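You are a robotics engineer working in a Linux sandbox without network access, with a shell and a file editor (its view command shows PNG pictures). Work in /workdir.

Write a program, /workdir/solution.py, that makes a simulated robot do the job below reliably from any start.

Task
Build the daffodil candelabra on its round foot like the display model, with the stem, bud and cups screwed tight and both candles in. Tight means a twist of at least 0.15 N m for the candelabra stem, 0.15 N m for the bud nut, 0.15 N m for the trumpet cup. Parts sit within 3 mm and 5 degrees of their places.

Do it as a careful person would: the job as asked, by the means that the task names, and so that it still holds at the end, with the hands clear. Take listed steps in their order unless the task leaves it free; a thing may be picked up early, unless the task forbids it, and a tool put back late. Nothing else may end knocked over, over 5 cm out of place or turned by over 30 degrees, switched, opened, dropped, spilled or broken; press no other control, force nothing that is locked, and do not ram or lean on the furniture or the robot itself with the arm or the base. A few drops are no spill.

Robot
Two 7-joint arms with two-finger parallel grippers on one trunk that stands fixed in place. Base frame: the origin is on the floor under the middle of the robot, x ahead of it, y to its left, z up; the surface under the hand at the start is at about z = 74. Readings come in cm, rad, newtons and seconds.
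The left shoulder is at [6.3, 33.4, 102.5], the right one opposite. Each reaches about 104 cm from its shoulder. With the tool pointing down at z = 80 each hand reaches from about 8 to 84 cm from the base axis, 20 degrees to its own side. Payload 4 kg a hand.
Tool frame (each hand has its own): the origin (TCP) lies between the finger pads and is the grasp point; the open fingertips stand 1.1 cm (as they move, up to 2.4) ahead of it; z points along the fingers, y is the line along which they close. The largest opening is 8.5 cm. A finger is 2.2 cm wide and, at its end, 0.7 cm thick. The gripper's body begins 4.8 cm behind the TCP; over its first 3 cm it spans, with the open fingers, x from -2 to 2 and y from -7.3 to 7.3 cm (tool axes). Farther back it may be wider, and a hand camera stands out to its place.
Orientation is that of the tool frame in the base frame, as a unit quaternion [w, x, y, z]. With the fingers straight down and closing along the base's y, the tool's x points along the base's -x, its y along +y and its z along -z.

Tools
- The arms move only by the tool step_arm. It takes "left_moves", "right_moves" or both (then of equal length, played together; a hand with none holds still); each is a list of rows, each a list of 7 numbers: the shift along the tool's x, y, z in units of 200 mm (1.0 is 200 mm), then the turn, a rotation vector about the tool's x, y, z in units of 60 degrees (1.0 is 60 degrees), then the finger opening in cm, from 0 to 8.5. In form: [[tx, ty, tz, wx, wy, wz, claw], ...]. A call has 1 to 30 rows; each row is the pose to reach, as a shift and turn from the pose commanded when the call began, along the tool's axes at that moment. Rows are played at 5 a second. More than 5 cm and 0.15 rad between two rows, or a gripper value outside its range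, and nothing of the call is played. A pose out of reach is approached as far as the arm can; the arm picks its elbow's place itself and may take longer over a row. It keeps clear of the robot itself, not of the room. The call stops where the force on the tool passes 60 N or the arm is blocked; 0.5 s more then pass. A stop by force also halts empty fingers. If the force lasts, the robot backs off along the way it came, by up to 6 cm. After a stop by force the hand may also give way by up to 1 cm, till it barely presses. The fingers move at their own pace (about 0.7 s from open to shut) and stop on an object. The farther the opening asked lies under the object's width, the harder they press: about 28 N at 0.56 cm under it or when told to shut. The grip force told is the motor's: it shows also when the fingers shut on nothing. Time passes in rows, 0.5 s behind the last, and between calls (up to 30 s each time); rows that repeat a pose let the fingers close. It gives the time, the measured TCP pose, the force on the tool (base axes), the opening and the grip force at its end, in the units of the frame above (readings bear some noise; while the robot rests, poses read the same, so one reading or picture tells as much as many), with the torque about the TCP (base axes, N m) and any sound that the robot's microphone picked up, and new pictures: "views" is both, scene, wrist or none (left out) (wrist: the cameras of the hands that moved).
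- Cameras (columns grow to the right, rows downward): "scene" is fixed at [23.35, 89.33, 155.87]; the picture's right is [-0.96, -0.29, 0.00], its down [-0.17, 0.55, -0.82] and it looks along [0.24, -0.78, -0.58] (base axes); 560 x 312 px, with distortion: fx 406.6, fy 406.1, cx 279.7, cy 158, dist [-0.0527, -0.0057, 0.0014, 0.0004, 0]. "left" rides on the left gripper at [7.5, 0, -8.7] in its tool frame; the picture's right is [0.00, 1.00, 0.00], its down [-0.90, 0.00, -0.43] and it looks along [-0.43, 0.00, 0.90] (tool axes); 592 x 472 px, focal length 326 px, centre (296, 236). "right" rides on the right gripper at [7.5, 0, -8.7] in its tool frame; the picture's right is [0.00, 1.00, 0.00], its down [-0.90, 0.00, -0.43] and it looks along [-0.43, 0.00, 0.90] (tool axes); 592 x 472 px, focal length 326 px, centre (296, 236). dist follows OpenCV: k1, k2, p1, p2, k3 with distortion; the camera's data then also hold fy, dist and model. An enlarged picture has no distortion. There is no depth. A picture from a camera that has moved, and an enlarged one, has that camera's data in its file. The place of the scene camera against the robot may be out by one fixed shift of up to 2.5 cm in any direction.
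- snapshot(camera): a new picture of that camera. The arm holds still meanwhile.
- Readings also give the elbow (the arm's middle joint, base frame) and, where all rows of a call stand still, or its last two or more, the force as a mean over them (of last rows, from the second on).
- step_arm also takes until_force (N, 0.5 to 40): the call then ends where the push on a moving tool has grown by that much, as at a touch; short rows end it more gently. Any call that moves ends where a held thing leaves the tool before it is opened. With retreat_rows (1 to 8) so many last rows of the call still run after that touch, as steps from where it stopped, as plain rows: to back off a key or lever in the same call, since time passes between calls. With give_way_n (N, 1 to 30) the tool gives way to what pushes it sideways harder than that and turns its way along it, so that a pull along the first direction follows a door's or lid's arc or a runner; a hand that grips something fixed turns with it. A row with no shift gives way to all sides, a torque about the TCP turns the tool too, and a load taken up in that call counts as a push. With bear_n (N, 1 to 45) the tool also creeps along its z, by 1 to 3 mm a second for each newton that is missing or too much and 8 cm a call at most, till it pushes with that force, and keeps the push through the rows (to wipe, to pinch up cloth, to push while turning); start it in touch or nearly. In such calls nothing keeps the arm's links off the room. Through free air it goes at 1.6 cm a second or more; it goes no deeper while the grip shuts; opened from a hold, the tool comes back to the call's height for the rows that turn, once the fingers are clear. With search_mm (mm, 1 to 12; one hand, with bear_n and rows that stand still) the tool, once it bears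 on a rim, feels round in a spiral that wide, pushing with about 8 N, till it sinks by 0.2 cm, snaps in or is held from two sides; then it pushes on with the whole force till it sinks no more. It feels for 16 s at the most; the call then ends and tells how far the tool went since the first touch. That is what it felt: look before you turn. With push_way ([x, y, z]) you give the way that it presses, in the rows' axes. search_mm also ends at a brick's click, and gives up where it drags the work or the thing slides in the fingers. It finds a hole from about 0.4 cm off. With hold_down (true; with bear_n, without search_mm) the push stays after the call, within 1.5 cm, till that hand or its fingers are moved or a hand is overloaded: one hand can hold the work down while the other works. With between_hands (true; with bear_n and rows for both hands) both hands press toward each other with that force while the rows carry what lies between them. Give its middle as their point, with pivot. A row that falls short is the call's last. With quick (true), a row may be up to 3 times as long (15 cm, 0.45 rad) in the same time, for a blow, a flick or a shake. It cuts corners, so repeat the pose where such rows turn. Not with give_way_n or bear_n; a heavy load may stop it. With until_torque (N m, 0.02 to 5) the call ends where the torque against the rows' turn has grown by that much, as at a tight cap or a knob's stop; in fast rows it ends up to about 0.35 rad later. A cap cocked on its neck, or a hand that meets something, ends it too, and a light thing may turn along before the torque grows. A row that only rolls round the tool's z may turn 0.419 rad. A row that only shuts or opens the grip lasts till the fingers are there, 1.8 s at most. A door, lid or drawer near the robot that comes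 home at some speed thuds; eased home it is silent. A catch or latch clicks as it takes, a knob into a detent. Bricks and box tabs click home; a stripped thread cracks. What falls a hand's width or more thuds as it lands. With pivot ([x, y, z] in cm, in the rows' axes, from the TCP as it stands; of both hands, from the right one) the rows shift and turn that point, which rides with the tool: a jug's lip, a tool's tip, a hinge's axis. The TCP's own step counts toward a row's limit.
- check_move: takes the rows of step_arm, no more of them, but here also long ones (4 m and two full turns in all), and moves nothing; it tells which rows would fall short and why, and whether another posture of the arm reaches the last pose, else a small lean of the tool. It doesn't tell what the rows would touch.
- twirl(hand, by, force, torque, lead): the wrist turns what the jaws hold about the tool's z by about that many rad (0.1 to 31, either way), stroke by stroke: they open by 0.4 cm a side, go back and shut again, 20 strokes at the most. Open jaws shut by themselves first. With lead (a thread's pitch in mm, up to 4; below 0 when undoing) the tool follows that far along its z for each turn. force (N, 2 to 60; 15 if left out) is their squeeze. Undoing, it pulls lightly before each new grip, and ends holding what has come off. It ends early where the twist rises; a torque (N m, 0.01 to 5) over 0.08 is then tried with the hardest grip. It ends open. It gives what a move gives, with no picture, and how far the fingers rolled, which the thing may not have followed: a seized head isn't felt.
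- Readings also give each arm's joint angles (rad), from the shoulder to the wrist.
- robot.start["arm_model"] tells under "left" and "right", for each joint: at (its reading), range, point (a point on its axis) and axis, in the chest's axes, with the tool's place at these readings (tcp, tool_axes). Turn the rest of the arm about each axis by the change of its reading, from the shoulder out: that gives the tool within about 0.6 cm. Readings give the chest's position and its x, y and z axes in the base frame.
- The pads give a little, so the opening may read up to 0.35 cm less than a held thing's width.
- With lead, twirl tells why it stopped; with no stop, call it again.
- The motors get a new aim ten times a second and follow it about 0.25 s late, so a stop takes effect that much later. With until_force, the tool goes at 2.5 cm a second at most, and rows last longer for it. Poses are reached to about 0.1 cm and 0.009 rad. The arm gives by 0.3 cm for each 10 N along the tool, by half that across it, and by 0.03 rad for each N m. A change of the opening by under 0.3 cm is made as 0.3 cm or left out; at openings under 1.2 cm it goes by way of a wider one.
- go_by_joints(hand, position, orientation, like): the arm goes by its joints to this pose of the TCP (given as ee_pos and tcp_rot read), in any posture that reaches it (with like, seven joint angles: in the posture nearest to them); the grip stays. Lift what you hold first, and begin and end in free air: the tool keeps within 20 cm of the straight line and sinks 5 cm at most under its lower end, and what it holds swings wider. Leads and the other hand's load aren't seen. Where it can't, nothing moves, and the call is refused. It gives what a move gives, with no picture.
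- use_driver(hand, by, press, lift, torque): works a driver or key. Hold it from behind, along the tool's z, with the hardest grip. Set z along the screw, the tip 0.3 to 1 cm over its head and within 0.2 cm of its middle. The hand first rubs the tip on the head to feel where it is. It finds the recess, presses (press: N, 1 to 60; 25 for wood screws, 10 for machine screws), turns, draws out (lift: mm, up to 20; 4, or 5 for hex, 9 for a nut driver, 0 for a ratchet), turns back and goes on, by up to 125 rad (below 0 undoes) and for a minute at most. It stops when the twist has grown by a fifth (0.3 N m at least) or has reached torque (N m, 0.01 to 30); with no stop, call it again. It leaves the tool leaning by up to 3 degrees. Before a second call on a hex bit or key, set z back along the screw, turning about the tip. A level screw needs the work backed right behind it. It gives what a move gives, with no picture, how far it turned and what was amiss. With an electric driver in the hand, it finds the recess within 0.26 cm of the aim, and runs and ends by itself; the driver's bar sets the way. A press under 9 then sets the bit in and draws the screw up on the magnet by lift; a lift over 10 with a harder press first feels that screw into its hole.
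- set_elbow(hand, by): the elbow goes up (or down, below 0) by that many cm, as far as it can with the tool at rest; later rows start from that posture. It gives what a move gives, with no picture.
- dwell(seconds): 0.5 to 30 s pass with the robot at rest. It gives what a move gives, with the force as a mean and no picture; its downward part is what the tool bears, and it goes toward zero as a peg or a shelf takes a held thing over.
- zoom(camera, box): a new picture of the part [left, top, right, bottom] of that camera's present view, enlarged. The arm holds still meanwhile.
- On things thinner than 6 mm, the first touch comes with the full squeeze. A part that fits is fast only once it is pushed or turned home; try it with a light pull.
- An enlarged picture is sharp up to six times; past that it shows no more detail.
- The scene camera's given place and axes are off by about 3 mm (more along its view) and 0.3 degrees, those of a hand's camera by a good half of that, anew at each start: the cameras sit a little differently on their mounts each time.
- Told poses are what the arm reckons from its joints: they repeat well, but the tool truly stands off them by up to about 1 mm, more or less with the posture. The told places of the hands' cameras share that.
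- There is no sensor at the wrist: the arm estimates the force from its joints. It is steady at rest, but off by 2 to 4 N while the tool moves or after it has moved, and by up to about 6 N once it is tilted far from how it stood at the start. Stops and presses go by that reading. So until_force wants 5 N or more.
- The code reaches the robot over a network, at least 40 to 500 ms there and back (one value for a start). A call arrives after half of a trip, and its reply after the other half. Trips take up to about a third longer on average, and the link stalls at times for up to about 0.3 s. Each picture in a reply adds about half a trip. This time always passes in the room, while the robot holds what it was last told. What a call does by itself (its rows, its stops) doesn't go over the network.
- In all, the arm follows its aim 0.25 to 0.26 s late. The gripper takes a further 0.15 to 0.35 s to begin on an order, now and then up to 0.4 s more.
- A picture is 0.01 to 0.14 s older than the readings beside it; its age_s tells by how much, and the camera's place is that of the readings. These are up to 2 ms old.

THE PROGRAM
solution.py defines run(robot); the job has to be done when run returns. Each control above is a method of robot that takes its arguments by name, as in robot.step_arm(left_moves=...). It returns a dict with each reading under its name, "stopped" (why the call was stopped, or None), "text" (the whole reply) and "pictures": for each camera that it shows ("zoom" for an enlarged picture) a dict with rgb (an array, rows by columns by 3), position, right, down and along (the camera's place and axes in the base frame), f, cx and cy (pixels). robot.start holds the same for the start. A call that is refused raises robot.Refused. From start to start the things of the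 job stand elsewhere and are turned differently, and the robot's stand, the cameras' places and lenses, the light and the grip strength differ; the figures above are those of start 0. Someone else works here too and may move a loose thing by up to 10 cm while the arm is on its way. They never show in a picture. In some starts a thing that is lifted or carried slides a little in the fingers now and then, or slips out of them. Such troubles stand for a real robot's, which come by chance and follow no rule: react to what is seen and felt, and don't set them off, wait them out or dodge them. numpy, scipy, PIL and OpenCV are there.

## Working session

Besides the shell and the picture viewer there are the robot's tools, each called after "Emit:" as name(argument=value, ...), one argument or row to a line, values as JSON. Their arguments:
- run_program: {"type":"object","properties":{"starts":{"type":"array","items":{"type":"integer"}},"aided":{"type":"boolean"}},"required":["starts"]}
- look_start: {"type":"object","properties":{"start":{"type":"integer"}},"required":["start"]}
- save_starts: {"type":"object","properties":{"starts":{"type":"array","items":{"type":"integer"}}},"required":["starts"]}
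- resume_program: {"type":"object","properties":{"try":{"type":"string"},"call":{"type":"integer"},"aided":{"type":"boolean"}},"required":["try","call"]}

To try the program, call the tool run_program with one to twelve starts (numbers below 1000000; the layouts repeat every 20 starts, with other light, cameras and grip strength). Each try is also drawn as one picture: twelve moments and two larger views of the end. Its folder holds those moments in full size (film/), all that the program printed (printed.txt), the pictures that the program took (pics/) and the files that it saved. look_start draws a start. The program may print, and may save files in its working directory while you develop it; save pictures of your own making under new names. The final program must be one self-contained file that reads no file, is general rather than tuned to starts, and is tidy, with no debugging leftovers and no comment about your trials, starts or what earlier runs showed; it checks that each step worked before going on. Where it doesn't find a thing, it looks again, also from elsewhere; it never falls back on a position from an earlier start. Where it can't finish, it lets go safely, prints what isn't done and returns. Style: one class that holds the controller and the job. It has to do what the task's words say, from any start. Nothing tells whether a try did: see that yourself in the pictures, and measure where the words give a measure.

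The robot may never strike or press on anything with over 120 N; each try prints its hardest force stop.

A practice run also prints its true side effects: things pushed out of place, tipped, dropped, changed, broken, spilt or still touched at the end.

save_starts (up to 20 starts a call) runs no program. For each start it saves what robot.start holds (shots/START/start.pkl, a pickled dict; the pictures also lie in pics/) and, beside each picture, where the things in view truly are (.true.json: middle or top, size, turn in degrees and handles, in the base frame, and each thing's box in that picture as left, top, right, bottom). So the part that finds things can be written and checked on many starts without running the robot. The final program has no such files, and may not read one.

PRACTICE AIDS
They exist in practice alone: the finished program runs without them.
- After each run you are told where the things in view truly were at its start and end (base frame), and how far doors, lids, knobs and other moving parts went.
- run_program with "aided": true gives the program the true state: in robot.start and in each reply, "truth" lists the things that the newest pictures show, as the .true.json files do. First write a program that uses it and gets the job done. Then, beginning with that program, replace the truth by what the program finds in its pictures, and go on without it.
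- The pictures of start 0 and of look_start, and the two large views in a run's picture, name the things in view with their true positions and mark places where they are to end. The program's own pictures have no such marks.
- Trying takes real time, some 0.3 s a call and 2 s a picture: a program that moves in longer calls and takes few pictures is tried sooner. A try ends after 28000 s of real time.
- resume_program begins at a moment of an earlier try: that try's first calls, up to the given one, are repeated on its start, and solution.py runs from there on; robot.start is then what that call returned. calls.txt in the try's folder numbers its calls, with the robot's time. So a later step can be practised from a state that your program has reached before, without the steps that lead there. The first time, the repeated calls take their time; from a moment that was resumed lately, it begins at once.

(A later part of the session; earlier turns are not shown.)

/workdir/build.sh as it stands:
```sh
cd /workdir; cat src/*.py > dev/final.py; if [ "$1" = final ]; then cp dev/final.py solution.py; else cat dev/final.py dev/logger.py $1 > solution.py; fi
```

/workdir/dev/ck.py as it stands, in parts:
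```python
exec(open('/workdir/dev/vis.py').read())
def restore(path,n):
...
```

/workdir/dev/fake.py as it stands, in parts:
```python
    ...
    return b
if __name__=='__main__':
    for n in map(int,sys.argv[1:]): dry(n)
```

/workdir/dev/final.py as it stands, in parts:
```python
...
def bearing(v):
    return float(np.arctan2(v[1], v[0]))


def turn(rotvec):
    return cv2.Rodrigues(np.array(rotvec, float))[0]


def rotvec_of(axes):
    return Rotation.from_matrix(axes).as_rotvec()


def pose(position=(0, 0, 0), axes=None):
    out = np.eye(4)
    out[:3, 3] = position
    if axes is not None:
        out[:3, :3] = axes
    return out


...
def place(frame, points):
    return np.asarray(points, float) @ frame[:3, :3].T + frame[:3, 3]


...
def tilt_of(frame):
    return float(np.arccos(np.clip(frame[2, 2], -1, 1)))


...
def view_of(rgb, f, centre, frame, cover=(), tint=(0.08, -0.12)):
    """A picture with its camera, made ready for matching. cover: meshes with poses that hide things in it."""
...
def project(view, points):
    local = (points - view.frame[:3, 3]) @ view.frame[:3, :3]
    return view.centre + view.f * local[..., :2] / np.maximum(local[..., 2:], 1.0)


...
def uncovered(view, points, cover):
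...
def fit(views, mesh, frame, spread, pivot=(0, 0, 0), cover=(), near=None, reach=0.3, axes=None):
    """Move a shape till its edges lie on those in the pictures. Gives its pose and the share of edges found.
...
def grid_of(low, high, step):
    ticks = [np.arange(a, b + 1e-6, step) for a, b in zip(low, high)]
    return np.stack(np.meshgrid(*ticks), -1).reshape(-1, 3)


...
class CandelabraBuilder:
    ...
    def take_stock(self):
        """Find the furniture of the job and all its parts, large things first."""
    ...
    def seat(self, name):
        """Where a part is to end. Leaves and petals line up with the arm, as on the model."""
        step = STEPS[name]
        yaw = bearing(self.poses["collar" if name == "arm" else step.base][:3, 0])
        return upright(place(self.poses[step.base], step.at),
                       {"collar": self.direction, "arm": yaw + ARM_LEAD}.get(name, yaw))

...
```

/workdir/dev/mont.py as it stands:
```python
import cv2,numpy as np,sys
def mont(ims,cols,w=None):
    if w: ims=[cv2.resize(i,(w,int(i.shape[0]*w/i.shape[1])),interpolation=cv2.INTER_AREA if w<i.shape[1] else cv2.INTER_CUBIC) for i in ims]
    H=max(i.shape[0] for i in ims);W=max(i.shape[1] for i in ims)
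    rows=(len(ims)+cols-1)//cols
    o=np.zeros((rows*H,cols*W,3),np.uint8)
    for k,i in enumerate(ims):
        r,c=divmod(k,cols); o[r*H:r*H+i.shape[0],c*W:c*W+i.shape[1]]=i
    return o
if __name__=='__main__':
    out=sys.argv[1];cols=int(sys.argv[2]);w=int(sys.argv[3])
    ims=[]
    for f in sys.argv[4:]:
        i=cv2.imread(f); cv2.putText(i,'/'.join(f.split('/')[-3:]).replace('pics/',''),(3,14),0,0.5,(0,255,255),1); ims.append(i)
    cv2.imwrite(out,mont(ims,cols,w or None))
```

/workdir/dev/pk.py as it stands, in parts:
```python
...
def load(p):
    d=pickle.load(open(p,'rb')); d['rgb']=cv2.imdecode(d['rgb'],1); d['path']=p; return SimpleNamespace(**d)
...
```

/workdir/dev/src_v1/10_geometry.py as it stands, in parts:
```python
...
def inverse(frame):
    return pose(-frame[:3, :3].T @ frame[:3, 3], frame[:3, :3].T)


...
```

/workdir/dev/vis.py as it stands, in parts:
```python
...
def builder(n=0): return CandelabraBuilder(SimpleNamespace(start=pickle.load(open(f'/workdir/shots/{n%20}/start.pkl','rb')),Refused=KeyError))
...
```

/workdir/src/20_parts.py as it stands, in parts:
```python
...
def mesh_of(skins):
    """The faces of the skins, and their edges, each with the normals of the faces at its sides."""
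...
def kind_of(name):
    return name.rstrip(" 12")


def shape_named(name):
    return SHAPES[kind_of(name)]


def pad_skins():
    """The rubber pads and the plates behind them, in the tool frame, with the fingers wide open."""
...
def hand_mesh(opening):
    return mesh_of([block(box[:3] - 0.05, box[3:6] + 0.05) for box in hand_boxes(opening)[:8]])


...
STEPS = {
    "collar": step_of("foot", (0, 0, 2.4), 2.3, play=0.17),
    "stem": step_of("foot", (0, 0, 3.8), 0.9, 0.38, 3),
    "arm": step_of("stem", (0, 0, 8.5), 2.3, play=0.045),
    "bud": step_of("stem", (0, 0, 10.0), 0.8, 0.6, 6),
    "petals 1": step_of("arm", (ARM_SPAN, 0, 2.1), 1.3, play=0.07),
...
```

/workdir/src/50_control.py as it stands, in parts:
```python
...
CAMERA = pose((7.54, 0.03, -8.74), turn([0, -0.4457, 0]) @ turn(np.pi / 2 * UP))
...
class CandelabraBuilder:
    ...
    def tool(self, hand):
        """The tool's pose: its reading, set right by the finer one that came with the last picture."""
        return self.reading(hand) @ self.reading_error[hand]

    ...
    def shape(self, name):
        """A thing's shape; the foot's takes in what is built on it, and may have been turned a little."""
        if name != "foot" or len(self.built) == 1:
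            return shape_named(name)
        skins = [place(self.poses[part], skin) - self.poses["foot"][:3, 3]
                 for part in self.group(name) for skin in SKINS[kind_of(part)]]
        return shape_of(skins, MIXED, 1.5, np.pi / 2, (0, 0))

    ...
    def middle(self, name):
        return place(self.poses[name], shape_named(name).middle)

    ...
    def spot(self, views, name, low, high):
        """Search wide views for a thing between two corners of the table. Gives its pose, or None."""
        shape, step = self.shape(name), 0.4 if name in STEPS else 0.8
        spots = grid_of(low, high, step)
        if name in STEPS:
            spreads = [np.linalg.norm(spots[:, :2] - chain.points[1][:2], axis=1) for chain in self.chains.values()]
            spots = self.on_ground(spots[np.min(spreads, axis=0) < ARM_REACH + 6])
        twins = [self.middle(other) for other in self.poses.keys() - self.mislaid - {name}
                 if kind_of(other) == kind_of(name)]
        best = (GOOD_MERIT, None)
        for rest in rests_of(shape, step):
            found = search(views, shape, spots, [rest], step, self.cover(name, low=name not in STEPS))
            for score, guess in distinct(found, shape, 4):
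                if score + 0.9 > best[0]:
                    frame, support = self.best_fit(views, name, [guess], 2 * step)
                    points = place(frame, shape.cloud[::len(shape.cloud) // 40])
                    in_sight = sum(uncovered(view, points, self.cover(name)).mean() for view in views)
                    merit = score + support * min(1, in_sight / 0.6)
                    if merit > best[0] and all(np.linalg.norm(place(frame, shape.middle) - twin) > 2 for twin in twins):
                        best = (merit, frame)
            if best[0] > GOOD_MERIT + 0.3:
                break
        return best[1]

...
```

View /workdir/view/m231.png

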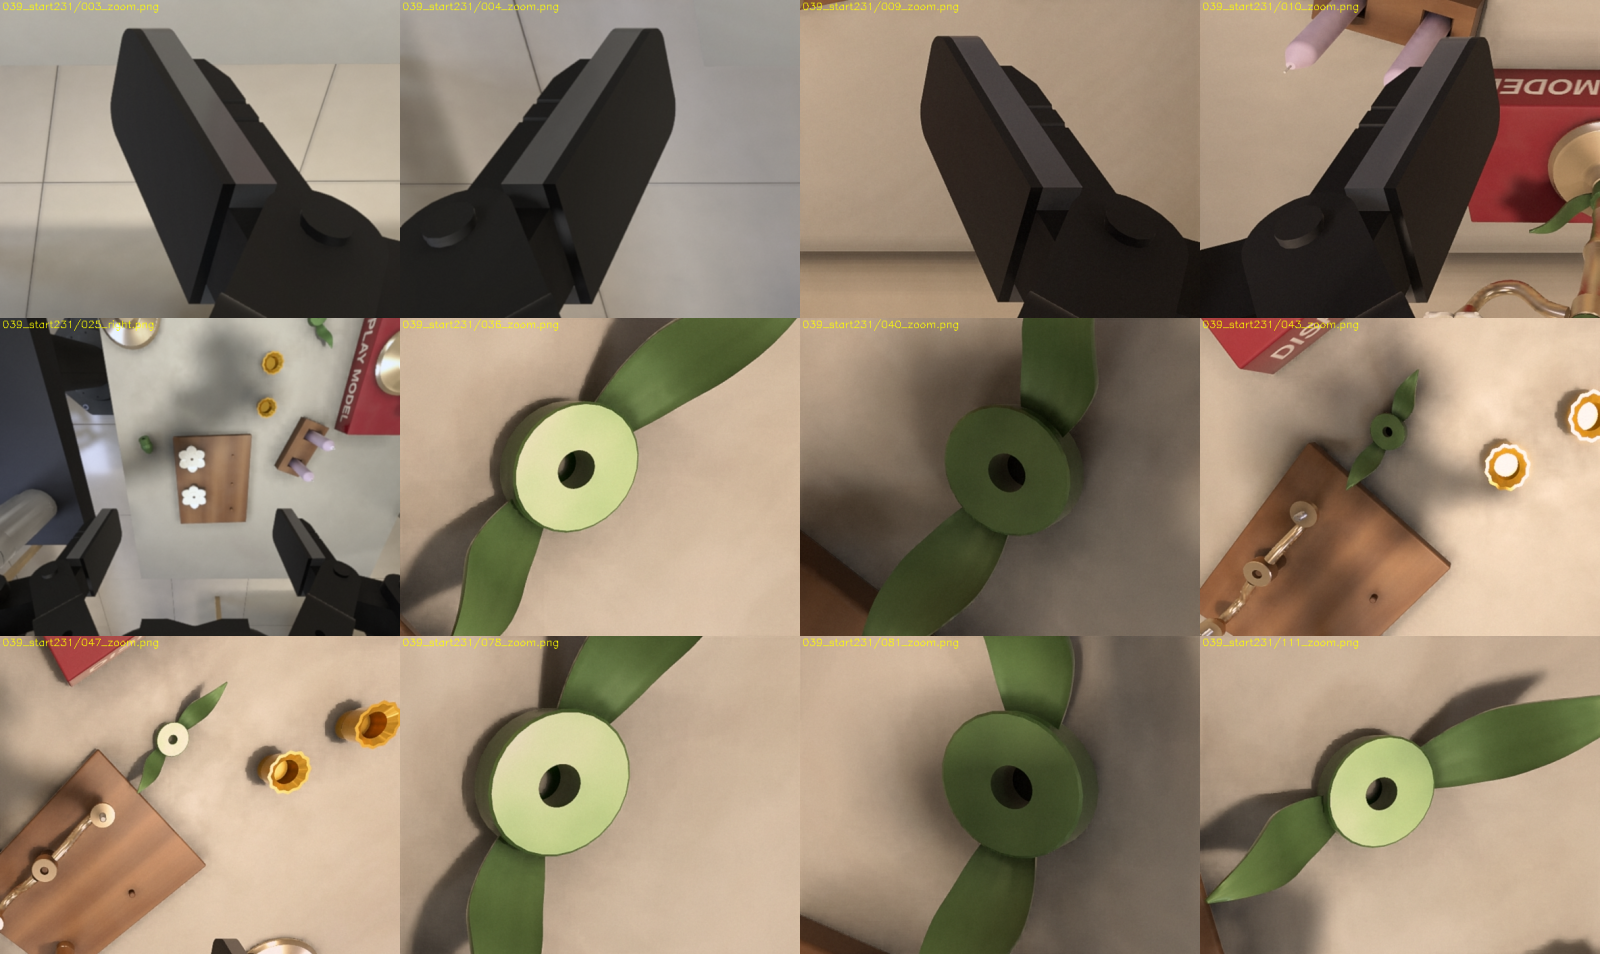

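View /workdir/view/m237.png

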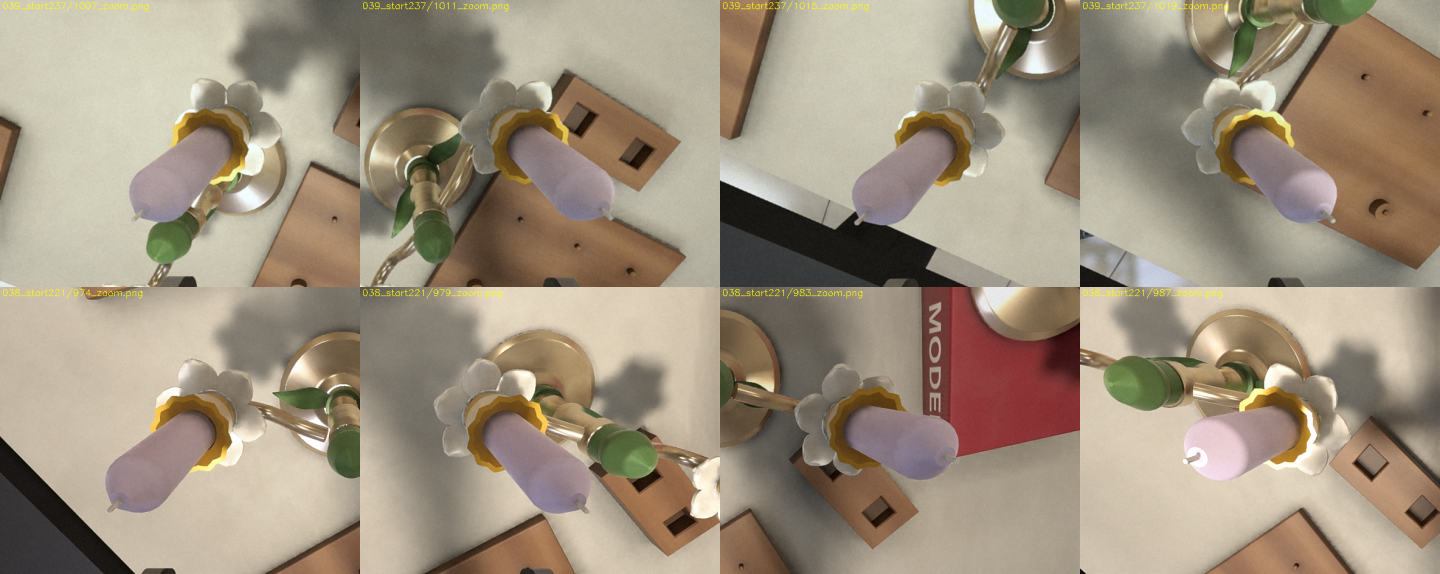

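```bash
cd /workdir; cat dev/vis.py; cat runs/039_start231/pics/025_right.json; grep -n -A28 "def picture" src/50_control.py; sed -n 595,705p src/60_job.py; nproc
```

```text
import sys,glob,os,pickle,time; sys.path.insert(0,'/workdir/dev')
import numpy as np, cv2, pk
np.set_printoptions(precision=3,suppress=True,linewidth=160)
for f in sorted(glob.glob('/workdir/src/*.py'))[:3]: exec(open(f).read())
exec(''.join(open(f).read() for f in sorted(glob.glob('/workdir/src/*.py'))[3:]))
def V(p,mount=None):
    d=pk.load(p); v=view_of(d.rgb,d.f,d.centre,d.tool@(CAMERA if mount is None else mount),[(hand_mesh(d.opening),d.tool)]); v.d=d; return v
def draw(v,items,scale=2,cover=()):
    im=cv2.resize(v.rgb,None,fx=scale,fy=scale,interpolation=cv2.INTER_CUBIC)
    for mesh,frame in items:
        p,n=outline(v,mesh,frame); p=p[uncovered(v,p,cover)]
        for u in (project(v,p)+.5)*scale-.5: cv2.circle(im,(int(round(u[0]*4)),int(round(u[1]*4))),4,(0,0,255),-1,cv2.LINE_AA,2)
    return im
def show(ims,cols=2,w=None,names=None): pk.montage(ims,names or ['']*len(ims),'/workdir/view/m.png',cols,w or ims[0].shape[1])
NAMES={'candelabra foot':'foot','leaf collar':'collar','candelabra stem':'stem','candelabra arm':'arm','bud nut':'bud','petal ring':'petals','trumpet cup':'cup','lilac candle':'candle'}
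_m={}; C0=shifted(CAMERA,(0,0,.13))
def mounts(run):
    if run not in _m:
        fs=sorted(glob.glob(run+'/*finger.pkl')); out={}
        for k in(0,2):
            vs=[V(f) for f in fs[k:k+2]]
            for v in vs: v.cover=[]; v.frame=C0
            F,s=fit(vs,mesh_of(pad_skins()),pose(),[.3,.3,.3,.003,.003,.003],reach=.5)
            out[vs[0].d.hand]=inverse(F)@C0
        _m[run]=out
    return _m[run]
def VM(p):
    d=pk.load(p); return V(p,mounts(os.path.dirname(p))[d.hand])
HC={'foot':2.35,'collar':2.1,'stem':5.4,'arm':0.85,'bud':2.1,'petals':.4,'cup':1.9,'candle':5}
def pairs(tag,kind,runs='00[78]*'):
    out=[]
    for r in sorted(glob.glob('/workdir/runs/'+runs)):
        fs=sorted(glob.glob(f'{r}/v*_{tag}_{kind}.pkl')); fs=[f for f in fs if pk.load(f).aim is not None]
        for a,b in zip(fs,fs[1:]):
            if int(os.path.basename(b)[1:4])-int(os.path.basename(a)[1:4])==1: out.append((a,b))
    return out
def surveyviews(r):
    vs=[VM(f) for f in sorted(glob.glob(r+'/*survey.pkl'))]
    for v in vs:
        g=grid_of((34,-40,74),(66,45,74),1.); p=project(v,g); p=p[uncovered(v,g,[])].astype(int); v.tint=np.median(v.chroma[p[:,1],p[:,0]],0)
    return vs
def builder(n=0): return CandelabraBuilder(SimpleNamespace(start=pickle.load(open(f'/workdir/shots/{n%20}/start.pkl','rb')),Refused=KeyError))
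def layout(n):
    r=glob.glob(f'/workdir/runs/0[01][09]_start{n}')[0]; T={}
    for f in sorted(glob.glob(r+'/*survey.pkl')):
        for t in pk.load(f).truth:
            k=NAMES.get(t['name']) or {'display riser':'riser','finished display model':'riser','candle block':'candle block'}.get(t['name']) or ('stem board' if t['size'][2]>4 else 'petal board')
            T.setdefault(k,{})[tuple(np.round(t['centre'][:2]))]=t
    return r,{k:list(v.values()) for k,v in T.items()}
{"position": [47.14, -2.59, 121.75], "right": [1.0, -0.0023, -0.0025], "down": [-0.0011, -0.9035, 0.4286], "along": [-0.0032, -0.4286, -0.9035], "f": 326.1, "cx": 296.0, "cy": 236.0, "age_s": 0.027}330:    def picture(self, hand, points=None):
331-        """A view by a hand's camera; enlarged to take in the points if there are any."""
332-        if points is None:
333-            picture = self.call("snapshot", camera=hand)["pictures"][hand]
334-        else:
335-            lens = self.robot.start["pictures"][hand]
336-            size = np.array(lens["rgb"].shape[1::-1])
337-            local = place(inverse(self.tool(hand) @ self.mount.get(hand, CAMERA)), np.reshape(points, (-1, 3)))
338-            pixels = np.clip(lens["f"] * local[:, :2] / np.maximum(local[:, 2:], 1) + (lens["cx"], lens["cy"]), 0, size)
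339-            half = size * np.clip(0.52 * np.max(np.ptp(pixels, axis=0) / size), 1 / 12, 0.498)
340-            middle = np.clip((pixels.min(0) + pixels.max(0)) / 2, half, size - half)
341-            box = np.r_[middle - half, middle + half].tolist()
342-            picture = self.call("zoom", camera=hand, box=box)["pictures"]["zoom"]
343-        axes = turn(rotvec_of(np.c_[picture["right"], picture["down"], picture["along"]]))
344-        tool = pose(picture["position"], axes) @ inverse(CAMERA)
345-        self.reading_error[hand] = inverse(self.reading(hand)) @ tool
346-        cover = [(hand_mesh(self.opening(each)), self.tool(each)) for each in HANDS
347-                 if each == hand or distance(self.tool(each), tool) < 25]
348-        if self.load[hand]:
349-            cover.append((shape_named(self.load[hand].name).mesh, tool @ self.load[hand].frame))
350-        return view_of(picture["rgb"], picture["f"], (picture["cx"], picture["cy"]),
351-                       tool @ self.mount.get(hand, CAMERA), cover, self.tint.get(hand, (0, 0)))
352-
353-    def calibrate(self, hand):
354-        """Find how the camera truly sits, from where it sees the finger pads."""
355-        views = [self.picture(hand, ball(place(self.tool(hand), (0, side * 4.8, -0.8)), 2.6)) for side in (1, -1)]
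356-        for view in views:
357-            view.frame, view.cover = CAMERA, []
358-        pads, support = fit(views, mesh_of(pad_skins()), pose(), [0.3] * 3 + [0.003] * 3, reach=0.5)
    def stand_up(self, name):
        """Stand a lying part up while the candelabra isn't yet in the way. True once it is seen to stand."""
        self.locate(name)
        if tilt_of(self.poses[name]) < UPRIGHT and not self.holder_of(name):
            return True
        self.bring(name)
        return False

    def make_room(self, name):
        """Choose the way the arm will point, or move the foot if it stands too cramped. True once it is chosen."""
        if not self.holder_of(name):
            self.find(name, lambda: self.close_look(name, HANDS[int(self.middle(name)[1] < 0)]))
            self.direction = self.plan_direction(self.poses[name])
            if self.direction is not None:
                return True
            spots = islice((spot for spot in self.free_spots(name) if self.plan_direction(pose(spot)) is not None), 1)
            plan = self.plan_pick(name, [upright(spot, yaw) for spot, yaw in product(spots, np.arange(12) * np.pi / 6)])
            if plan is None:
                raise LookupError("there is no room to build")
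            self.pick(name, plan)
        self.set_down(self.holder_of(name))
        return False

    def install(self, name):
        """Do what a part needs next. True once it is seen on its seat, and felt tight if it is screwed."""
        screwed, height = STEPS[name].turns > 0, self.height_on_seat(name)
        if height is not None and height < 0.2 and (name in self.tight or not screwed):
            self.built.append(name)
            return True
        if height is not None and screwed:
            if self.screw(name):
                self.tight.add(name)
        else:
            self.locate(name)
            if not (screwed and self.near_seat(name)):
                self.bring(name)
        return False

    def put_on(self, *names):
        """Install parts in turn; those that are on already are checked and tightened anew."""
        for name in names:
            self.built = [part for part in self.built if part != name]
            self.tight.discard(name)
            self.persist(self.install, name)

    def skew(self):
        """How far the arm is turned against the leaves, in the way that undoes the stem."""
        return wrap(bearing(self.poses["arm"][:3, 0]) - bearing(self.poses["collar"][:3, 0]), np.pi)

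    def persist(self, work, name):
        """Work at a thing till that is done. After a mishap, draw back and go on from what is then seen."""
        trouble = "it doesn't sit right"
        self.dead_ends = {hand: [] for hand in HANDS}
        for _ in range(ATTEMPTS):
            try:
                if work(name):
                    return
            except RuntimeError as mishap:
                trouble = str(mishap)
                print(f"{name}: {trouble}")
                self.draw_back()
        raise LookupError(f"{name}: {trouble}")

    def draw_back(self):
        """Get both hands out of touch; a load stays held."""
        for hand in HANDS:
            with suppress(RuntimeError):
                if self.load[hand]:
                    self.line(hand, shifted(self.tool(hand), 3.5 * UP), 0.8)
                elif self.tool(hand)[2, 3] < TABLE + 29:
                    self.set_claw(hand, max(self.claw[hand], self.opening(hand) + 1.2))
                    self.back_off(hand)

    def let_go(self):
        """Set down what is still held, with the fingers down over a clear spot, and take the hands away."""
        for hand in HANDS:
            with suppress(RuntimeError):
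                if self.load[hand]:
                    name = self.load[hand].name
                    spots = self.free_spots(name) or [np.r_[self.middle(name)[:2], TABLE]]
                    tools = [tool_pose(spot + 14 * UP, yaw) for spot, yaw in product(spots, np.arange(12) * np.pi / 6)]
                    self.travel(hand, min(tools, key=lambda tool: self.effort(hand, tool)))
                    self.feel_way(hand, shifted(self.tool(hand), -12.5 * UP), 0.5, 8)
                    self.release(hand, self.poses[name])
                self.park(hand)

    def build(self):
        try:
            self.take_stock()
            for name in STOOD_UP:
                self.persist(self.stand_up, name)
            self.persist(self.make_room, "foot")
            self.put_on("collar", "stem", "arm", "bud")
            clamped = self.skew()
            self.put_on("petals 1", "cup 1", "petals 2", "cup 2")
            if self.skew() > clamped + SLACK:
                self.put_on("bud")
            self.put_on("candle 1", "candle 2", "candle 1")
        except (RuntimeError, LookupError) as trouble:
            print(f"Stopped: {trouble}")
        self.let_go()
        missing = [name for name in STEPS if name not in self.built]
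        print("Not done: " + ", ".join(missing) if missing else "The candelabra is built.")


def run(robot):
    CandelabraBuilder(robot).build()
2
```

```bash
cd /workdir; cat > dev/t231.py <<'E'
import sys,glob,json,time,pickle
exec(open('/workdir/dev/vis.py').read())
def PV(p,mount=None):
    j=json.load(open(p.replace('.png','.json'))); rgb=cv2.imread(p)[...,::-1].copy()
    axes=turn(rotvec_of(np.c_[j['right'],j['down'],j['along']])); tool=pose(j['position'],axes)@inverse(CAMERA)
    v=view_of(rgb,j['f'],(j['cx'],j['cy']),tool@(CAMERA if mount is None else mount),[(hand_mesh(8.5),tool)],(0,0)); return v
def calib(a,b):
    vs=[PV(a),PV(b)]
    for v in vs: v.frame,v.cover=CAMERA,[]
    pads,s=fit(vs,mesh_of(pad_skins()),pose(),[.3]*3+[.003]*3,reach=.5); print('calib',s); return inverse(pads)@CAMERA
P='/workdir/runs/039_start231/pics/'
M={'right':calib(P+'003_zoom.png',P+'004_zoom.png'),'left':calib(P+'009_zoom.png',P+'010_zoom.png')}
tint={}
def SV(names):
    out=[]
    for n in names:
        h=n.split('_')[1]; v=PV(P+n+'.png',M[h])
        if h not in tint:
            g=grid_of((34,-40,74),(66,45,74),1.); p=project(v,g[uncovered(v,g,[])]).astype(int); tint[h]=np.median(v.chroma[p[:,1],p[:,0]],0)
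        v.tint=tint[h]; out.append(v)
    return out
S1=SV(['005_right','011_left','016_left','022_left','025_right'])
S2=SV(['051_right','056_left','062_left','068_left','071_right'])
S3=SV(['085_right','090_right','094_right','099_left','104_left'])
print(tint)
b=builder(11); L=[S1,S2]; b.survey=lambda st:L.pop(0); b.park=lambda h:None
_bf=b.best_fit
def bf(v,n,g,*a):
    r=_bf(v,n,g,*a)
    if n in('bud','collar'): print(n,place(r[0],b.shape(n).middle).round(1),'tilt',round(np.degrees(tilt_of(r[0]))),'sup',round(r[1],2))
    return r
b.best_fit=bf
_d=distinct
def distinct(f,s,c):
    o=_d(f,s,c)
    if s is shape_named('bud') or s is shape_named('collar'): print(' cands',[(round(float(x),2),place(F,s.middle).round(1).tolist()) for x,F in o])
    return o
if __name__=='__main__':
    t=time.time(); b.take_stock(); print(time.time()-t)
    for k in b.poses: print(k,b.middle(k).round(1),round(np.degrees(tilt_of(b.poses[k]))),round(np.degrees(bearing(b.poses[k][:3,0]))))
    pickle.dump(b.poses,open('/tmp/p231.pkl','wb'))
E
time python3 dev/t231.py; grep -n "bud\|collar" src/20_parts.py
```

```text
calib 0.7715963819623181
calib 0.4040621910791622
{'right': array([ 0.026, -0.07 ], dtype=float32), 'left': array([ 0.13 , -0.149], dtype=float32)}
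 cands [(0.65, [67.6, 6.4, 74.7]), (0.44, [68.0, 6.4, 74.7]), (0.44, [67.2, 6.0, 74.7])]
collar [67.5  6.5 74.8] tilt 1 sup 0.65
collar [67.7  6.4 74.7] tilt 3 sup 0.64
collar [67.4  6.4 74.8] tilt 6 sup 0.59
 cands [(0.53, [35.6, -16.0, 76.0]), (0.48, [67.2, 6.4, 76.0])]
bud [ 35.7 -16.1  76.1] tilt 0 sup 0.48
bud [67.1  6.4 76. ] tilt 1 sup 0.75
52.535279273986816
riser [82.7 -0.7 79. ] 0 -89
model [82.7 -0.7 74. ] 0 -89
candle block [ 69.2 -17.5  76.5] 0 69
foot [34.6  6.9 75.5] 0 0
arm [63.9 23.1 78.2] 3 -76
stem [52.9 28.  80.3] 1 0
collar [67.5  6.5 74.8] 1 -66
petals 1 [ 45.8 -29.1  76.9] 3 -29
petals 2 [ 45.5 -19.5  76.8] 2 -28
candle 1 [ 68.2 -20.7  79.6] 1 0
candle 2 [ 70.8 -14.7  79.6] 1 0
cup 1 [60.2 -8.7 75.9] 2 3
cup 2 [60.1 -1.  76. ] 3 5
bud [67.1  6.4 76. ] 1 0
petal board [ 50.2 -26.3  73.9] 0 -88
stem board [59.5 21.9 73.8] 0 -76
87:    "collar": [washer(0.43, 1.475, 1.37), *both_ends(swept([(*spot, 0.05) for spot in LEAF], FLAT))],
93:    "bud": [turned([(0, 0), (1.145, 0), (1.145, 1.17), (1.145, 1.17), (1.325, 2.0), (0.905, 3.35), (0.09, 4.2),
127:    "collar": (GREEN, 0.7, np.pi, (0, 0), (90, 0), (113, 0)),
130:    "bud": (GREEN, 2.0, 0, (0, 0), (85, 0), (107, 0)),
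181:    "collar": [grip((0, 0, 0.85), 3.0, 0.6, (0, 180), (0, 15, -15, 30, -30, 42, -42)),
188:    "bud": [grip((0, 0, 2.0), 2.6, 1.0), grip((0, 0, 2.1), 4.1, 0.8, (90, 270), slope=90, tilt=35, cost=4)],
205:    "collar": step_of("foot", (0, 0, 2.4), 2.3, play=0.17),
208:    "bud": step_of("stem", (0, 0, 10.0), 0.8, 0.6, 6),
real	0m54.553s
user	1m25.010s
sys	0m0.756s
```

```bash
cd /workdir; sed -n 108,150p src/20_parts.py
python3 - <<'E'
p='/workdir/src/50_control.py'; s=open(p).read()
old='''        twins = [self.middle(other) for other in self.poses.keys() - self.mislaid - {name}
                 if kind_of(other) == kind_of(name)]
'''
new='''        twins = [self.middle(other) for other in self.poses.keys() - self.mislaid - {name}
                 if np.array_equal(shape_named(other).colour, shape_named(name).colour)]
'''
assert s.count(old)==1; open(p,'w').write(s.replace(old,new))
E
for d in runs/039_start*; do echo $d $(stat -c %y $d/pics/000_scene.png | cut -c12-19) $(stat -c %y $d/film.png | cut -c12-19); done
cat >> dev/t231.py <<'E'
    ks=list(b.poses)
    print({k:[o for o in ks if o!=k and np.array_equal(shape_named(o).colour,shape_named(k).colour)] for k in ks})
    b.poses['foot']=pose((50,0,74)); b.direction=0
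    for n in STEPS: b.poses[n]=b.seat(n)
    print('built gaps',sorted((round(float(np.linalg.norm(b.middle(a)-b.middle(c))),1),a,c) for a in STEPS for c in ('foot',*STEPS) if a!=c and np.array_equal(shape_named(a).colour,shape_named(c).colour))[:6])
E
time python3 dev/t231.py
```

```text
def shape_of(skins, colour=None, middle=0.0, period=0.0, *rests):
    """middle: the height of a point on the axis; period: the turn after which the shape repeats, 0 if it is
    round; rests: ways to stand or lie, as tilt about x in degrees and lift over the ground."""
    mesh = mesh_of(skins)
    cloud = cloud_of(mesh, 0.5 if np.ptp(mesh.faces) < 20 else 0.9)
    rims = [np.linspace(a, b, int(np.linalg.norm(b - a) / 0.25)) for a, b in mesh.edges[mesh.sharp]
            if np.linalg.norm(b - a) > 5 and 1 < a[2] == b[2] <= 5]
    return SimpleNamespace(mesh=mesh, cloud=cloud, solid=np.vstack([cloud, *rims]), colour=colour, period=period,
                           size=np.linalg.norm(cloud - middle * UP, axis=1).max(), middle=middle * UP, rests=rests)


# Colours are ranges of log(red / green) and log(blue / green), with the table's as zero.
GREEN, YELLOW, LILAC = ((-0.5, -0.7), (-0.1, -0.12)), ((0, -3), (0.7, -0.42)), ((-0.02, 0.1), (0.2, 0.4))
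WHITE, BRASS = ((-0.2, -0.03), (0.02, 0.16)), ((0.02, -0.65), (0.45, -0.04))
WOOD, RED, MIXED = ((0.11, -0.3), (0.35, -0.06)), ((0.45, -0.1), (2, 0.5)), ((-9, -9), (9, 9))
SHAPES = {kind: shape_of(SKINS[kind], *looks) for kind, looks in {
    "foot": (BRASS, 1.5, 0, (0, 0)),
    "collar": (GREEN, 0.7, np.pi, (0, 0), (90, 0), (113, 0)),
    "stem": (BRASS, 5.0, 0, (0, 0), (91, 0)),
    "arm": (BRASS, 0.7, np.pi, (0, 0.6), (90, 0)),
    "bud": (GREEN, 2.0, 0, (0, 0), (85, 0), (107, 0)),
    "petals": (WHITE, 0.3, np.pi / 3, (0, 1.2), (0, 0), (180, 0)),
    "cup": (YELLOW, 2.0, np.pi / 6, (0, 0), (80, 0), (180, 0)),
    "candle": (LILAC, 5.0, 0, (0, 0.6), (90, 0)),
    "board": (WOOD, 1.4, np.pi, (0, 0)),
    "stem board": (),
    "petal board": (),
    "candle block": (WOOD, 2.6, np.pi, (0, 0)),
    "riser": (RED, 5.0, np.pi, (0, 0)),
    "model": (),
}.items()}
BOARDS = {"stem board": {"arm": (0, 4.5), "stem": (-7.5, -5)},
          "petal board": {"petals 1": (-7, -4.5), "petals 2": (2.5, -4.5)}}
BOARD_SIZE = (11.5, 8.5, 1.4)


def kind_of(name):
    return name.rstrip(" 12")


def shape_named(name):
runs/039_start224 00:00:00 00:00:00
runs/039_start225 00:00:00 00:00:00
runs/039_start227 00:00:00 00:00:00
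runs/039_start228 00:00:00 00:00:00
runs/039_start230 00:00:00 00:00:00
runs/039_start231 00:00:00 00:00:00
runs/039_start234 00:00:00 00:00:00
runs/039_start236 00:00:00 00:00:00
runs/039_start237 00:00:00 00:00:00
runs/039_start238 00:00:00 00:00:00
calib 0.7715963819623181
calib 0.4040621910791622
{'right': array([ 0.026, -0.07 ], dtype=float32), 'left': array([ 0.13 , -0.149], dtype=float32)}
 cands [(0.65, [67.6, 6.4, 74.7]), (0.44, [68.0, 6.4, 74.7]), (0.44, [67.2, 6.0, 74.7])]
collar [67.5  6.5 74.8] tilt 1 sup 0.65
collar [67.7  6.4 74.7] tilt 3 sup 0.64
collar [67.4  6.4 74.8] tilt 6 sup 0.59
 cands [(0.53, [35.6, -16.0, 76.0]), (0.48, [67.2, 6.4, 76.0])]
bud [ 35.7 -16.1  76.1] tilt 0 sup 0.48
bud [67.1  6.4 76. ] tilt 1 sup 0.75
 cands [(0.48, [35.6, -16.8, 75.3]), (0.41, [35.6, -16.4, 75.3]), (0.4, [35.6, -16.4, 75.3]), (0.38, [35.2, -16.8, 75.3])]
bud [ 35.7 -16.9  75.3] tilt 83 sup 0.46
bud [ 35.6 -16.5  75.2] tilt 84 sup 0.45
bud [ 35.8 -16.3  75.2] tilt 84 sup 0.42
bud [ 35.3 -16.8  75.3] tilt 86 sup 0.4
 cands [(0.47, [35.6, -16.8, 75.3]), (0.41, [35.6, -17.2, 75.3]), (0.36, [35.6, -16.8, 75.3]), (0.35, [35.6, -16.0, 75.3])]
bud [ 35.6 -17.   75.2] tilt 107 sup 0.49
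bud [ 35.5 -17.1  75.2] tilt 106 sup 0.49
bud [ 35.5 -16.7  75.3] tilt 107 sup 0.4
bud [ 35.7 -16.   75.3] tilt 108 sup 0.42
68.5923182964325
riser [82.7 -0.7 79. ] 0 -89
model [82.7 -0.7 74. ] 0 -89
candle block [ 69.2 -17.5  76.5] 0 69
foot [34.6  6.9 75.5] 0 0
arm [63.9 23.1 78.2] 3 -76
stem [52.9 28.  80.3] 1 0
collar [67.5  6.5 74.8] 1 -66
petals 1 [ 45.8 -29.1  76.9] 3 -29
petals 2 [ 45.5 -19.5  76.8] 2 -28
candle 1 [ 68.2 -20.7  79.6] 1 0
candle 2 [ 70.8 -14.7  79.6] 1 0
cup 1 [60.2 -8.7 75.9] 2 3
cup 2 [60.1 -1.  76. ] 3 5
bud [ 35.7 -16.1  76.1] 0 0
petal board [ 50.2 -26.3  73.9] 0 -88
stem board [59.5 21.9 73.8] 0 -76
{'riser': [], 'model': ['petal board', 'stem board'], 'candle block': [], 'foot': ['arm', 'stem'], 'arm': ['foot', 'stem'], 'stem': ['foot', 'arm'], 'collar': ['bud'], 'petals 1': ['petals 2'], 'petals 2': ['petals 1'], 'candle 1': ['candle 2'], 'candle 2': ['candle 1'], 'cup 1': ['cup 2'], 'cup 2': ['cup 1'], 'bud': ['collar'], 'petal board': ['model', 'stem board'], 'stem board': ['model', 'petal board']}
built gaps [(4.2, 'arm', 'stem'), (4.2, 'stem', 'arm'), (7.3, 'stem', 'foot'), (11.5, 'arm', 'foot'), (12.7, 'bud', 'collar'), (12.7, 'collar', 'bud')]
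real	1m10.760s
user	1m50.445s
sys	0m0.731s
```

```bash
cd /workdir; cp solution.py /tmp/solution_038.py; bash build.sh final; diff /tmp/solution_038.py solution.py; python3 -c "import solution; print('ok')"; cp -r src src_bak_040
```

```text
1104c1104
<                  if kind_of(other) == kind_of(name)]
---
>                  if np.array_equal(shape_named(other).colour, shape_named(name).colour)]
ok
```

Emit:
run_program(
  starts=[251,240,243,247,254,256],
)

```text
start 251: the program ran to its end; ended at 1427 s after 899 calls; force stops 0; side effects: none; picture: runs/040_start251/film.png
truly, at the start (base frame, cm): candelabra foot middle [34.7, 6.8, 76.3], turned -78.0 degrees; leaf collar middle [67.8, 6.3, 76.1], turned -69.0 degrees; candelabra arm middle [64.1, 22.9, 78.6], turned -76.0 degrees; petal ring middle [45.4, -19.6, 77.0], turned -88.0 degrees; lilac candle middle [70.3, -14.6, 79.8], turned -111.0 degrees; petal ring middle [45.8, -29.1, 77.0], turned -88.0 degrees; lilac candle middle [68.0, -20.7, 79.8], turned -111.0 degrees; candelabra stem middle [53.1, 27.9, 80.8], turned -76.0 degrees; bud nut middle [35.6, -17.2, 75.2], turned -107.0 degrees; trumpet cup middle [60.1, -8.8, 75.9], turned 94.0 degrees; trumpet cup middle [60.2, -1.1, 75.9], turned -20.0 degrees; parts board middle [59.8, 21.8, 76.4], turned -76.0 degrees; parts board middle [50.2, -26.4, 75.5], turned -88.0 degrees; candle block middle [69.1, -17.6, 75.3], turned -111.0 degrees; finished display model middle [82.8, -0.9, 92.1], turned -91.0 degrees; display riser middle [82.8, -0.9, 76.5], turned -91.0 degrees
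truly, at the end (base frame, cm): candelabra foot middle [34.8, 7.5, 76.3], turned -80.0 degrees; leaf collar middle [34.8, 7.5, 78.5], turned 28.0 degrees; candelabra arm middle [34.8, 7.5, 87.1], turned 29.0 degrees; petal ring middle [27.8, 3.7, 88.7], turned -92.0 degrees; lilac candle middle [27.8, 3.7, 95.1], turned -37.0 degrees; petal ring middle [41.8, 11.4, 88.7], turned -91.0 degrees; lilac candle middle [41.8, 11.4, 95.1], turned -77.0 degrees; candelabra stem middle [34.8, 7.5, 83.2], turned -137.0 degrees; bud nut middle [34.8, 7.5, 89.8], turned -101.0 degrees; trumpet cup middle [27.8, 3.7, 90.7], turned 81.0 degrees; trumpet cup middle [41.8, 11.4, 90.7], turned -35.0 degrees; parts board middle [50.2, -26.4, 75.5], turned -88.0 degrees
stem: tightened with 0.31 N m
bud: tightened with 0.40 N m
cup 1: tightened with 0.33 N m
cup 2: tightened with 0.31 N m
The candelabra is built.

start 240: the program ran to its end; ended at 1469 s after 906 calls; force stops 0; side effects: none; picture: runs/040_start240/film.png
truly, at the start (base frame, cm): candelabra foot middle [37.6, -6.1, 76.3], turned 48.0 degrees; leaf collar middle [39.2, 6.5, 76.3], turned -20.0 degrees; candelabra arm middle [51.5, 18.5, 78.6], turned -75.0 degrees; petal ring middle [34.6, -25.0, 77.0], turned -97.0 degrees; lilac candle middle [60.3, -17.4, 79.8], turned -71.0 degrees; petal ring middle [33.5, -34.5, 77.0], turned -97.0 degrees; lilac candle middle [62.4, -23.6, 79.8], turned -71.0 degrees; candelabra stem middle [40.4, 23.2, 80.8], turned -75.0 degrees; bud nut middle [42.0, -47.0, 75.3], turned -10.0 degrees; trumpet cup middle [53.6, 0.1, 75.9], turned -36.0 degrees; trumpet cup middle [61.0, -37.0, 75.9], turned -158.0 degrees; parts board middle [38.2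, -32.5, 75.5], turned -97.0 degrees; candle block middle [61.4, -20.5, 75.3], turned -71.0 degrees; finished display model middle [78.7, -10.0, 92.1], turned -112.0 degrees; parts board middle [47.1, 17.3, 76.4], turned -75.0 degrees; display riser middle [78.7, -10.0, 76.5], turned -112.0 degrees
truly, at the end (base frame, cm): candelabra foot middle [37.5, -6.4, 76.3], turned 47.0 degrees; leaf collar middle [37.5, -6.4, 78.5], turned -61.0 degrees; candelabra arm middle [37.6, -6.4, 87.1], turned -59.0 degrees; petal ring middle [33.5, 0.5, 88.7], turned -59.0 degrees; petal ring middle [41.7, -13.1, 88.7], turned -118.0 degrees; lilac candle middle [41.7, -13.2, 95.1], turned -33.0 degrees; candelabra stem middle [37.5, -6.4, 83.2], turned -135.0 degrees; bud nut middle [37.5, -6.4, 89.8], turned -91.0 degrees; trumpet cup middle [33.4, 0.4, 90.7], turned -70.0 degrees; trumpet cup middle [41.7, -13.2, 90.7], turned -152.0 degrees; parts board middle [38.2, -32.5, 75.5], turned -97.0 degrees
bud: it slipped out of the fingers
stem: tightened with 0.49 N m
bud: tightened with 0.41 N m
cup 1: tightened with 0.40 N m
cup 2: tightened with 0.29 N m
The candelabra is built.

start 243: the program ran to its end; ended at 1573 s after 929 calls; force stops 0; side effects: none; picture: runs/040_start243/film.png
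truly, at the start (base frame, cm): candelabra foot middle [45.0, 2.3, 76.3], turned -6.0 degrees; leaf collar middle [32.1, 11.8, 76.1], turned -74.0 degrees; candelabra arm middle [46.8, 25.3, 78.6], turned -88.0 degrees; petal ring middle [35.2, -14.4, 77.0], turned -89.0 degrees; lilac candle middle [54.7, -17.8, 79.8], turned -85.0 degrees; petal ring middle [35.3, -23.9, 77.0], turned -89.0 degrees; lilac candle middle [55.3, -24.4, 79.8], turned -85.0 degrees; candelabra stem middle [37.1, 32.5, 80.8], turned -88.0 degrees; bud nut middle [54.9, -35.1, 75.2], turned 55.0 degrees; trumpet cup middle [54.4, -9.8, 75.9], turned 166.0 degrees; trumpet cup middle [27.8, -28.4, 75.9], turned -60.0 degrees; finished display model middle [70.7, -5.5, 92.1], turned -110.0 degrees; parts board middle [42.3, 25.2, 76.4], turned -88.0 degrees; candle block middle [55.0, -21.1, 75.3], turned -85.0 degrees; parts board middle [39.8, -21.4, 75.5], turned -89.0 degrees; display riser middle [70.7, -5.5, 76.5], turned -110.0 degrees
truly, at the end (base frame, cm): candelabra foot middle [45.0, 2.6, 76.3], turned -5.0 degrees; leaf collar middle [45.0, 2.6, 78.5], turned -166.0 degrees; candelabra arm middle [45.0, 2.5, 87.1], turned 14.0 degrees; petal ring middle [37.3, 0.6, 88.7], turned -105.0 degrees; lilac candle middle [37.2, 0.6, 95.1], turned -89.0 degrees; petal ring middle [52.7, 4.5, 88.7], turned 14.0 degrees; lilac candle middle [52.7, 4.5, 95.1], turned -43.0 degrees; candelabra stem middle [45.0, 2.6, 83.2], turned -144.0 degrees; bud nut middle [45.0, 2.6, 89.8], turned -124.0 degrees; trumpet cup middle [37.2, 0.6, 90.7], turned 155.0 degrees; trumpet cup middle [52.7, 4.5, 90.7], turned -7.0 degrees; parts board middle [42.4, 25.2, 76.4], turned -88.0 degrees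; candle block middle [55.0, -21.1, 75.3], turned -85.0 degrees
stem: tightened with 0.34 N m
bud: tightened with 0.34 N m
cup 1: tightened with 0.42 N m
cup 2: tightened with 0.37 N m
The candelabra is built.

start 247: the program ran to its end; ended at 1283 s after 888 calls; force stops 0; side effects: none; picture: runs/040_start247/film.png
truly, at the start (base frame, cm): candelabra foot middle [45.0, -1.6, 76.3], turned -29.0 degrees; leaf collar middle [26.8, -11.6, 76.1], turned 19.0 degrees; candelabra arm middle [39.4, 20.5, 78.6], turned -105.0 degrees; petal ring middle [34.5, -22.0, 77.0], turned -90.0 degrees; lilac candle middle [60.4, -13.4, 79.8], turned -84.0 degrees; petal ring middle [34.5, -31.5, 77.0], turned -90.0 degrees; lilac candle middle [61.1, -19.9, 79.8], turned -84.0 degrees; candelabra stem middle [32.2, 30.1, 80.8], turned -105.0 degrees; bud nut middle [47.2, -31.2, 76.7], turned 151.0 degrees; trumpet cup middle [57.3, 3.1, 75.9], turned 11.0 degrees; trumpet cup middle [27.5, -20.2, 75.9], turned -4.0 degrees; finished display model middle [72.7, -4.4, 92.1], turned -90.0 degrees; parts board middle [35.1, 21.6, 76.4], turned -105.0 degrees; parts board middle [39.0, -29.0, 75.5], turned -90.0 degrees; candle block middle [60.7, -16.6, 75.3], turned -84.0 degrees; display riser middle [72.7, -4.4, 76.5], turned -90.0 degrees
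truly, at the end (base frame, cm): candelabra foot middle [45.1, -1.5, 76.3], turned -31.0 degrees; leaf collar middle [45.1, -1.5, 78.5], turned -17.0 degrees; candelabra arm middle [45.1, -1.5, 87.1], turned -14.0 degrees; petal ring middle [37.3, 0.5, 88.7], turned -15.0 degrees; lilac candle middle [52.8, -3.5, 95.1], turned -112.0 degrees; petal ring middle [52.8, -3.5, 88.7], turned 165.0 degrees; lilac candle middle [37.4, 0.5, 95.1], turned -43.0 degrees; candelabra stem middle [45.1, -1.5, 83.2], turned -161.0 degrees; bud nut middle [45.1, -1.5, 89.8], turned 151.0 degrees; trumpet cup middle [52.8, -3.5, 90.7], turned -75.0 degrees; trumpet cup middle [37.3, 0.5, 90.7], turned -60.0 degrees; parts board middle [39.0, -29.0, 75.5], turned -90.0 degrees
stem: tightened with 0.25 N m
bud: tightened with 0.32 N m
cup 1: tightened with 0.47 N m
cup 2: tightened with 0.29 N m
The candelabra is built.

start 254: the program ran to its end; ended at 1492 s after 991 calls; force stops 0; side effects: none; picture: runs/040_start254/film.png
truly, at the start (base frame, cm): candelabra foot middle [55.8, 3.8, 76.3], turned -178.0 degrees; leaf collar middle [39.4, -5.5, 76.1], turned -65.0 degrees; candelabra arm middle [50.6, 24.2, 78.6], turned -85.0 degrees; petal ring middle [39.6, -19.5, 77.0], turned -79.0 degrees; lilac candle middle [63.0, -18.8, 79.8], turned -85.0 degrees; petal ring middle [41.3, -28.8, 77.0], turned -79.0 degrees; lilac candle middle [63.6, -25.4, 79.8], turned -85.0 degrees; candelabra stem middle [40.5, 30.9, 80.8], turned -85.0 degrees; bud nut middle [60.1, -10.2, 75.2], turned -87.0 degrees; trumpet cup middle [49.9, -32.9, 77.3], turned -28.0 degrees; trumpet cup middle [36.6, 6.2, 75.9], turned -129.0 degrees; parts board middle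 [45.3, -25.6, 75.5], turned -79.0 degrees; parts board middle [46.1, 23.8, 76.4], turned -85.0 degrees; candle block middle [63.3, -22.1, 75.3], turned -85.0 degrees; finished display model middle [77.4, -0.3, 92.1], turned -94.0 degrees
truly, at the end (base frame, cm): candelabra foot middle [56.3, 4.9, 76.3], turned -180.0 degrees; leaf collar middle [56.3, 4.8, 78.5], turned -4.0 degrees; candelabra arm middle [56.4, 4.9, 87.1], turned -6.0 degrees; petal ring middle [48.4, 5.7, 88.7], turned -66.0 degrees; lilac candle middle [48.4, 5.7, 95.1], turned -53.0 degrees; petal ring middle [64.3, 4.1, 88.7], turned 174.0 degrees; lilac candle middle [64.3, 4.0, 95.1], turned -51.0 degrees; candelabra stem middle [56.3, 4.9, 83.2], turned -123.0 degrees; bud nut middle [56.3, 4.9, 89.8], turned 52.0 degrees; trumpet cup middle [64.3, 4.1, 90.7], turned 3.0 degrees; trumpet cup middle [48.4, 5.7, 90.7], turned -146.0 degrees; parts board middle [45.3, -25.6, 75.5], turned -79.0 degrees; parts board middle [46.1, 23.8, 76.4], turned -85.0 degrees
stem: tightened with 0.19 N m
bud: tightened with 0.25 N m
cup 1: tightened with 0.29 N m
cup 2: tightened with 0.38 N m
The candelabra is built.

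start 256: the program ran to its end; ended at 1649 s after 1060 calls; force stops 0; side effects: none; picture: runs/040_start256/film.png
truly, at the start (base frame, cm): candelabra foot middle [59.0, -4.1, 76.3], turned 60.0 degrees; leaf collar middle [37.5, 22.2, 76.1], turned -150.0 degrees; candelabra arm middle [53.7, 25.8, 78.6], turned -78.0 degrees; petal ring middle [39.5, -22.0, 77.0], turned -90.0 degrees; lilac candle middle [59.7, -19.1, 79.8], turned -105.0 degrees; petal ring middle [39.5, -31.5, 77.0], turned -90.0 degrees; lilac candle middle [58.1, -25.4, 79.8], turned -105.0 degrees; candelabra stem middle [42.8, 31.1, 80.8], turned -78.0 degrees; bud nut middle [52.3, -34.2, 76.7], turned -131.0 degrees; trumpet cup middle [33.0, -31.3, 75.9], turned 173.0 degrees; trumpet cup middle [36.7, -3.8, 75.9], turned -162.0 degrees; parts board middle [44.0, -29.0, 75.5], turned -90.0 degrees; candle block middle [58.9, -22.2, 75.3], turned -105.0 degrees; parts board middle [49.3, 24.9, 76.4], turned -78.0 degrees; finished display model middle [75.9, -8.5, 92.1], turned -86.0 degrees
truly, at the end (base frame, cm): candelabra foot middle [59.1, -4.9, 76.3], turned 60.0 degrees; leaf collar middle [59.1, -4.9, 78.5], turned 133.0 degrees; candelabra arm middle [59.1, -4.9, 87.1], turned -45.0 degrees; petal ring middle [53.4, 0.8, 88.7], turned -105.0 degrees; lilac candle middle [53.5, 0.7, 95.1], turned -86.0 degrees; petal ring middle [64.7, -10.6, 88.7], turned 15.0 degrees; lilac candle middle [64.7, -10.6, 95.1], turned -84.0 degrees; candelabra stem middle [59.1, -4.9, 83.2], turned -132.0 degrees; bud nut middle [59.1, -4.9, 89.8], turned -148.0 degrees; trumpet cup middle [53.4, 0.8, 90.7], turned -86.0 degrees; trumpet cup middle [64.7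, -10.6, 90.7], turned -98.0 degrees; parts board middle [44.0, -29.0, 75.5], turned -90.0 degrees; parts board middle [49.3, 24.9, 76.4], turned -78.0 degrees; candle block middle [58.9, -22.2, 75.3], turned -105.0 degrees
stem: tightened with 0.24 N m
bud: tightened with 0.22 N m
cup 1: tightened with 0.40 N m
cup 2: tightened with 0.29 N m
The candelabra is built.
```

```bash
cd /workdir; F=""; for s in 240 243 247 251 254 256; do P=runs/040_start$s/pics; Z=$(ls $P | grep zoom.png | sort -n | tail -4 | sed -n '1p;3p'); for z in $Z; do F="$F $P/$z"; done; done; python3 dev/mont.py view/end040.png 4 340 $F; cat src/*.py | cmp - solution.py && echo same
```

```text
same
```

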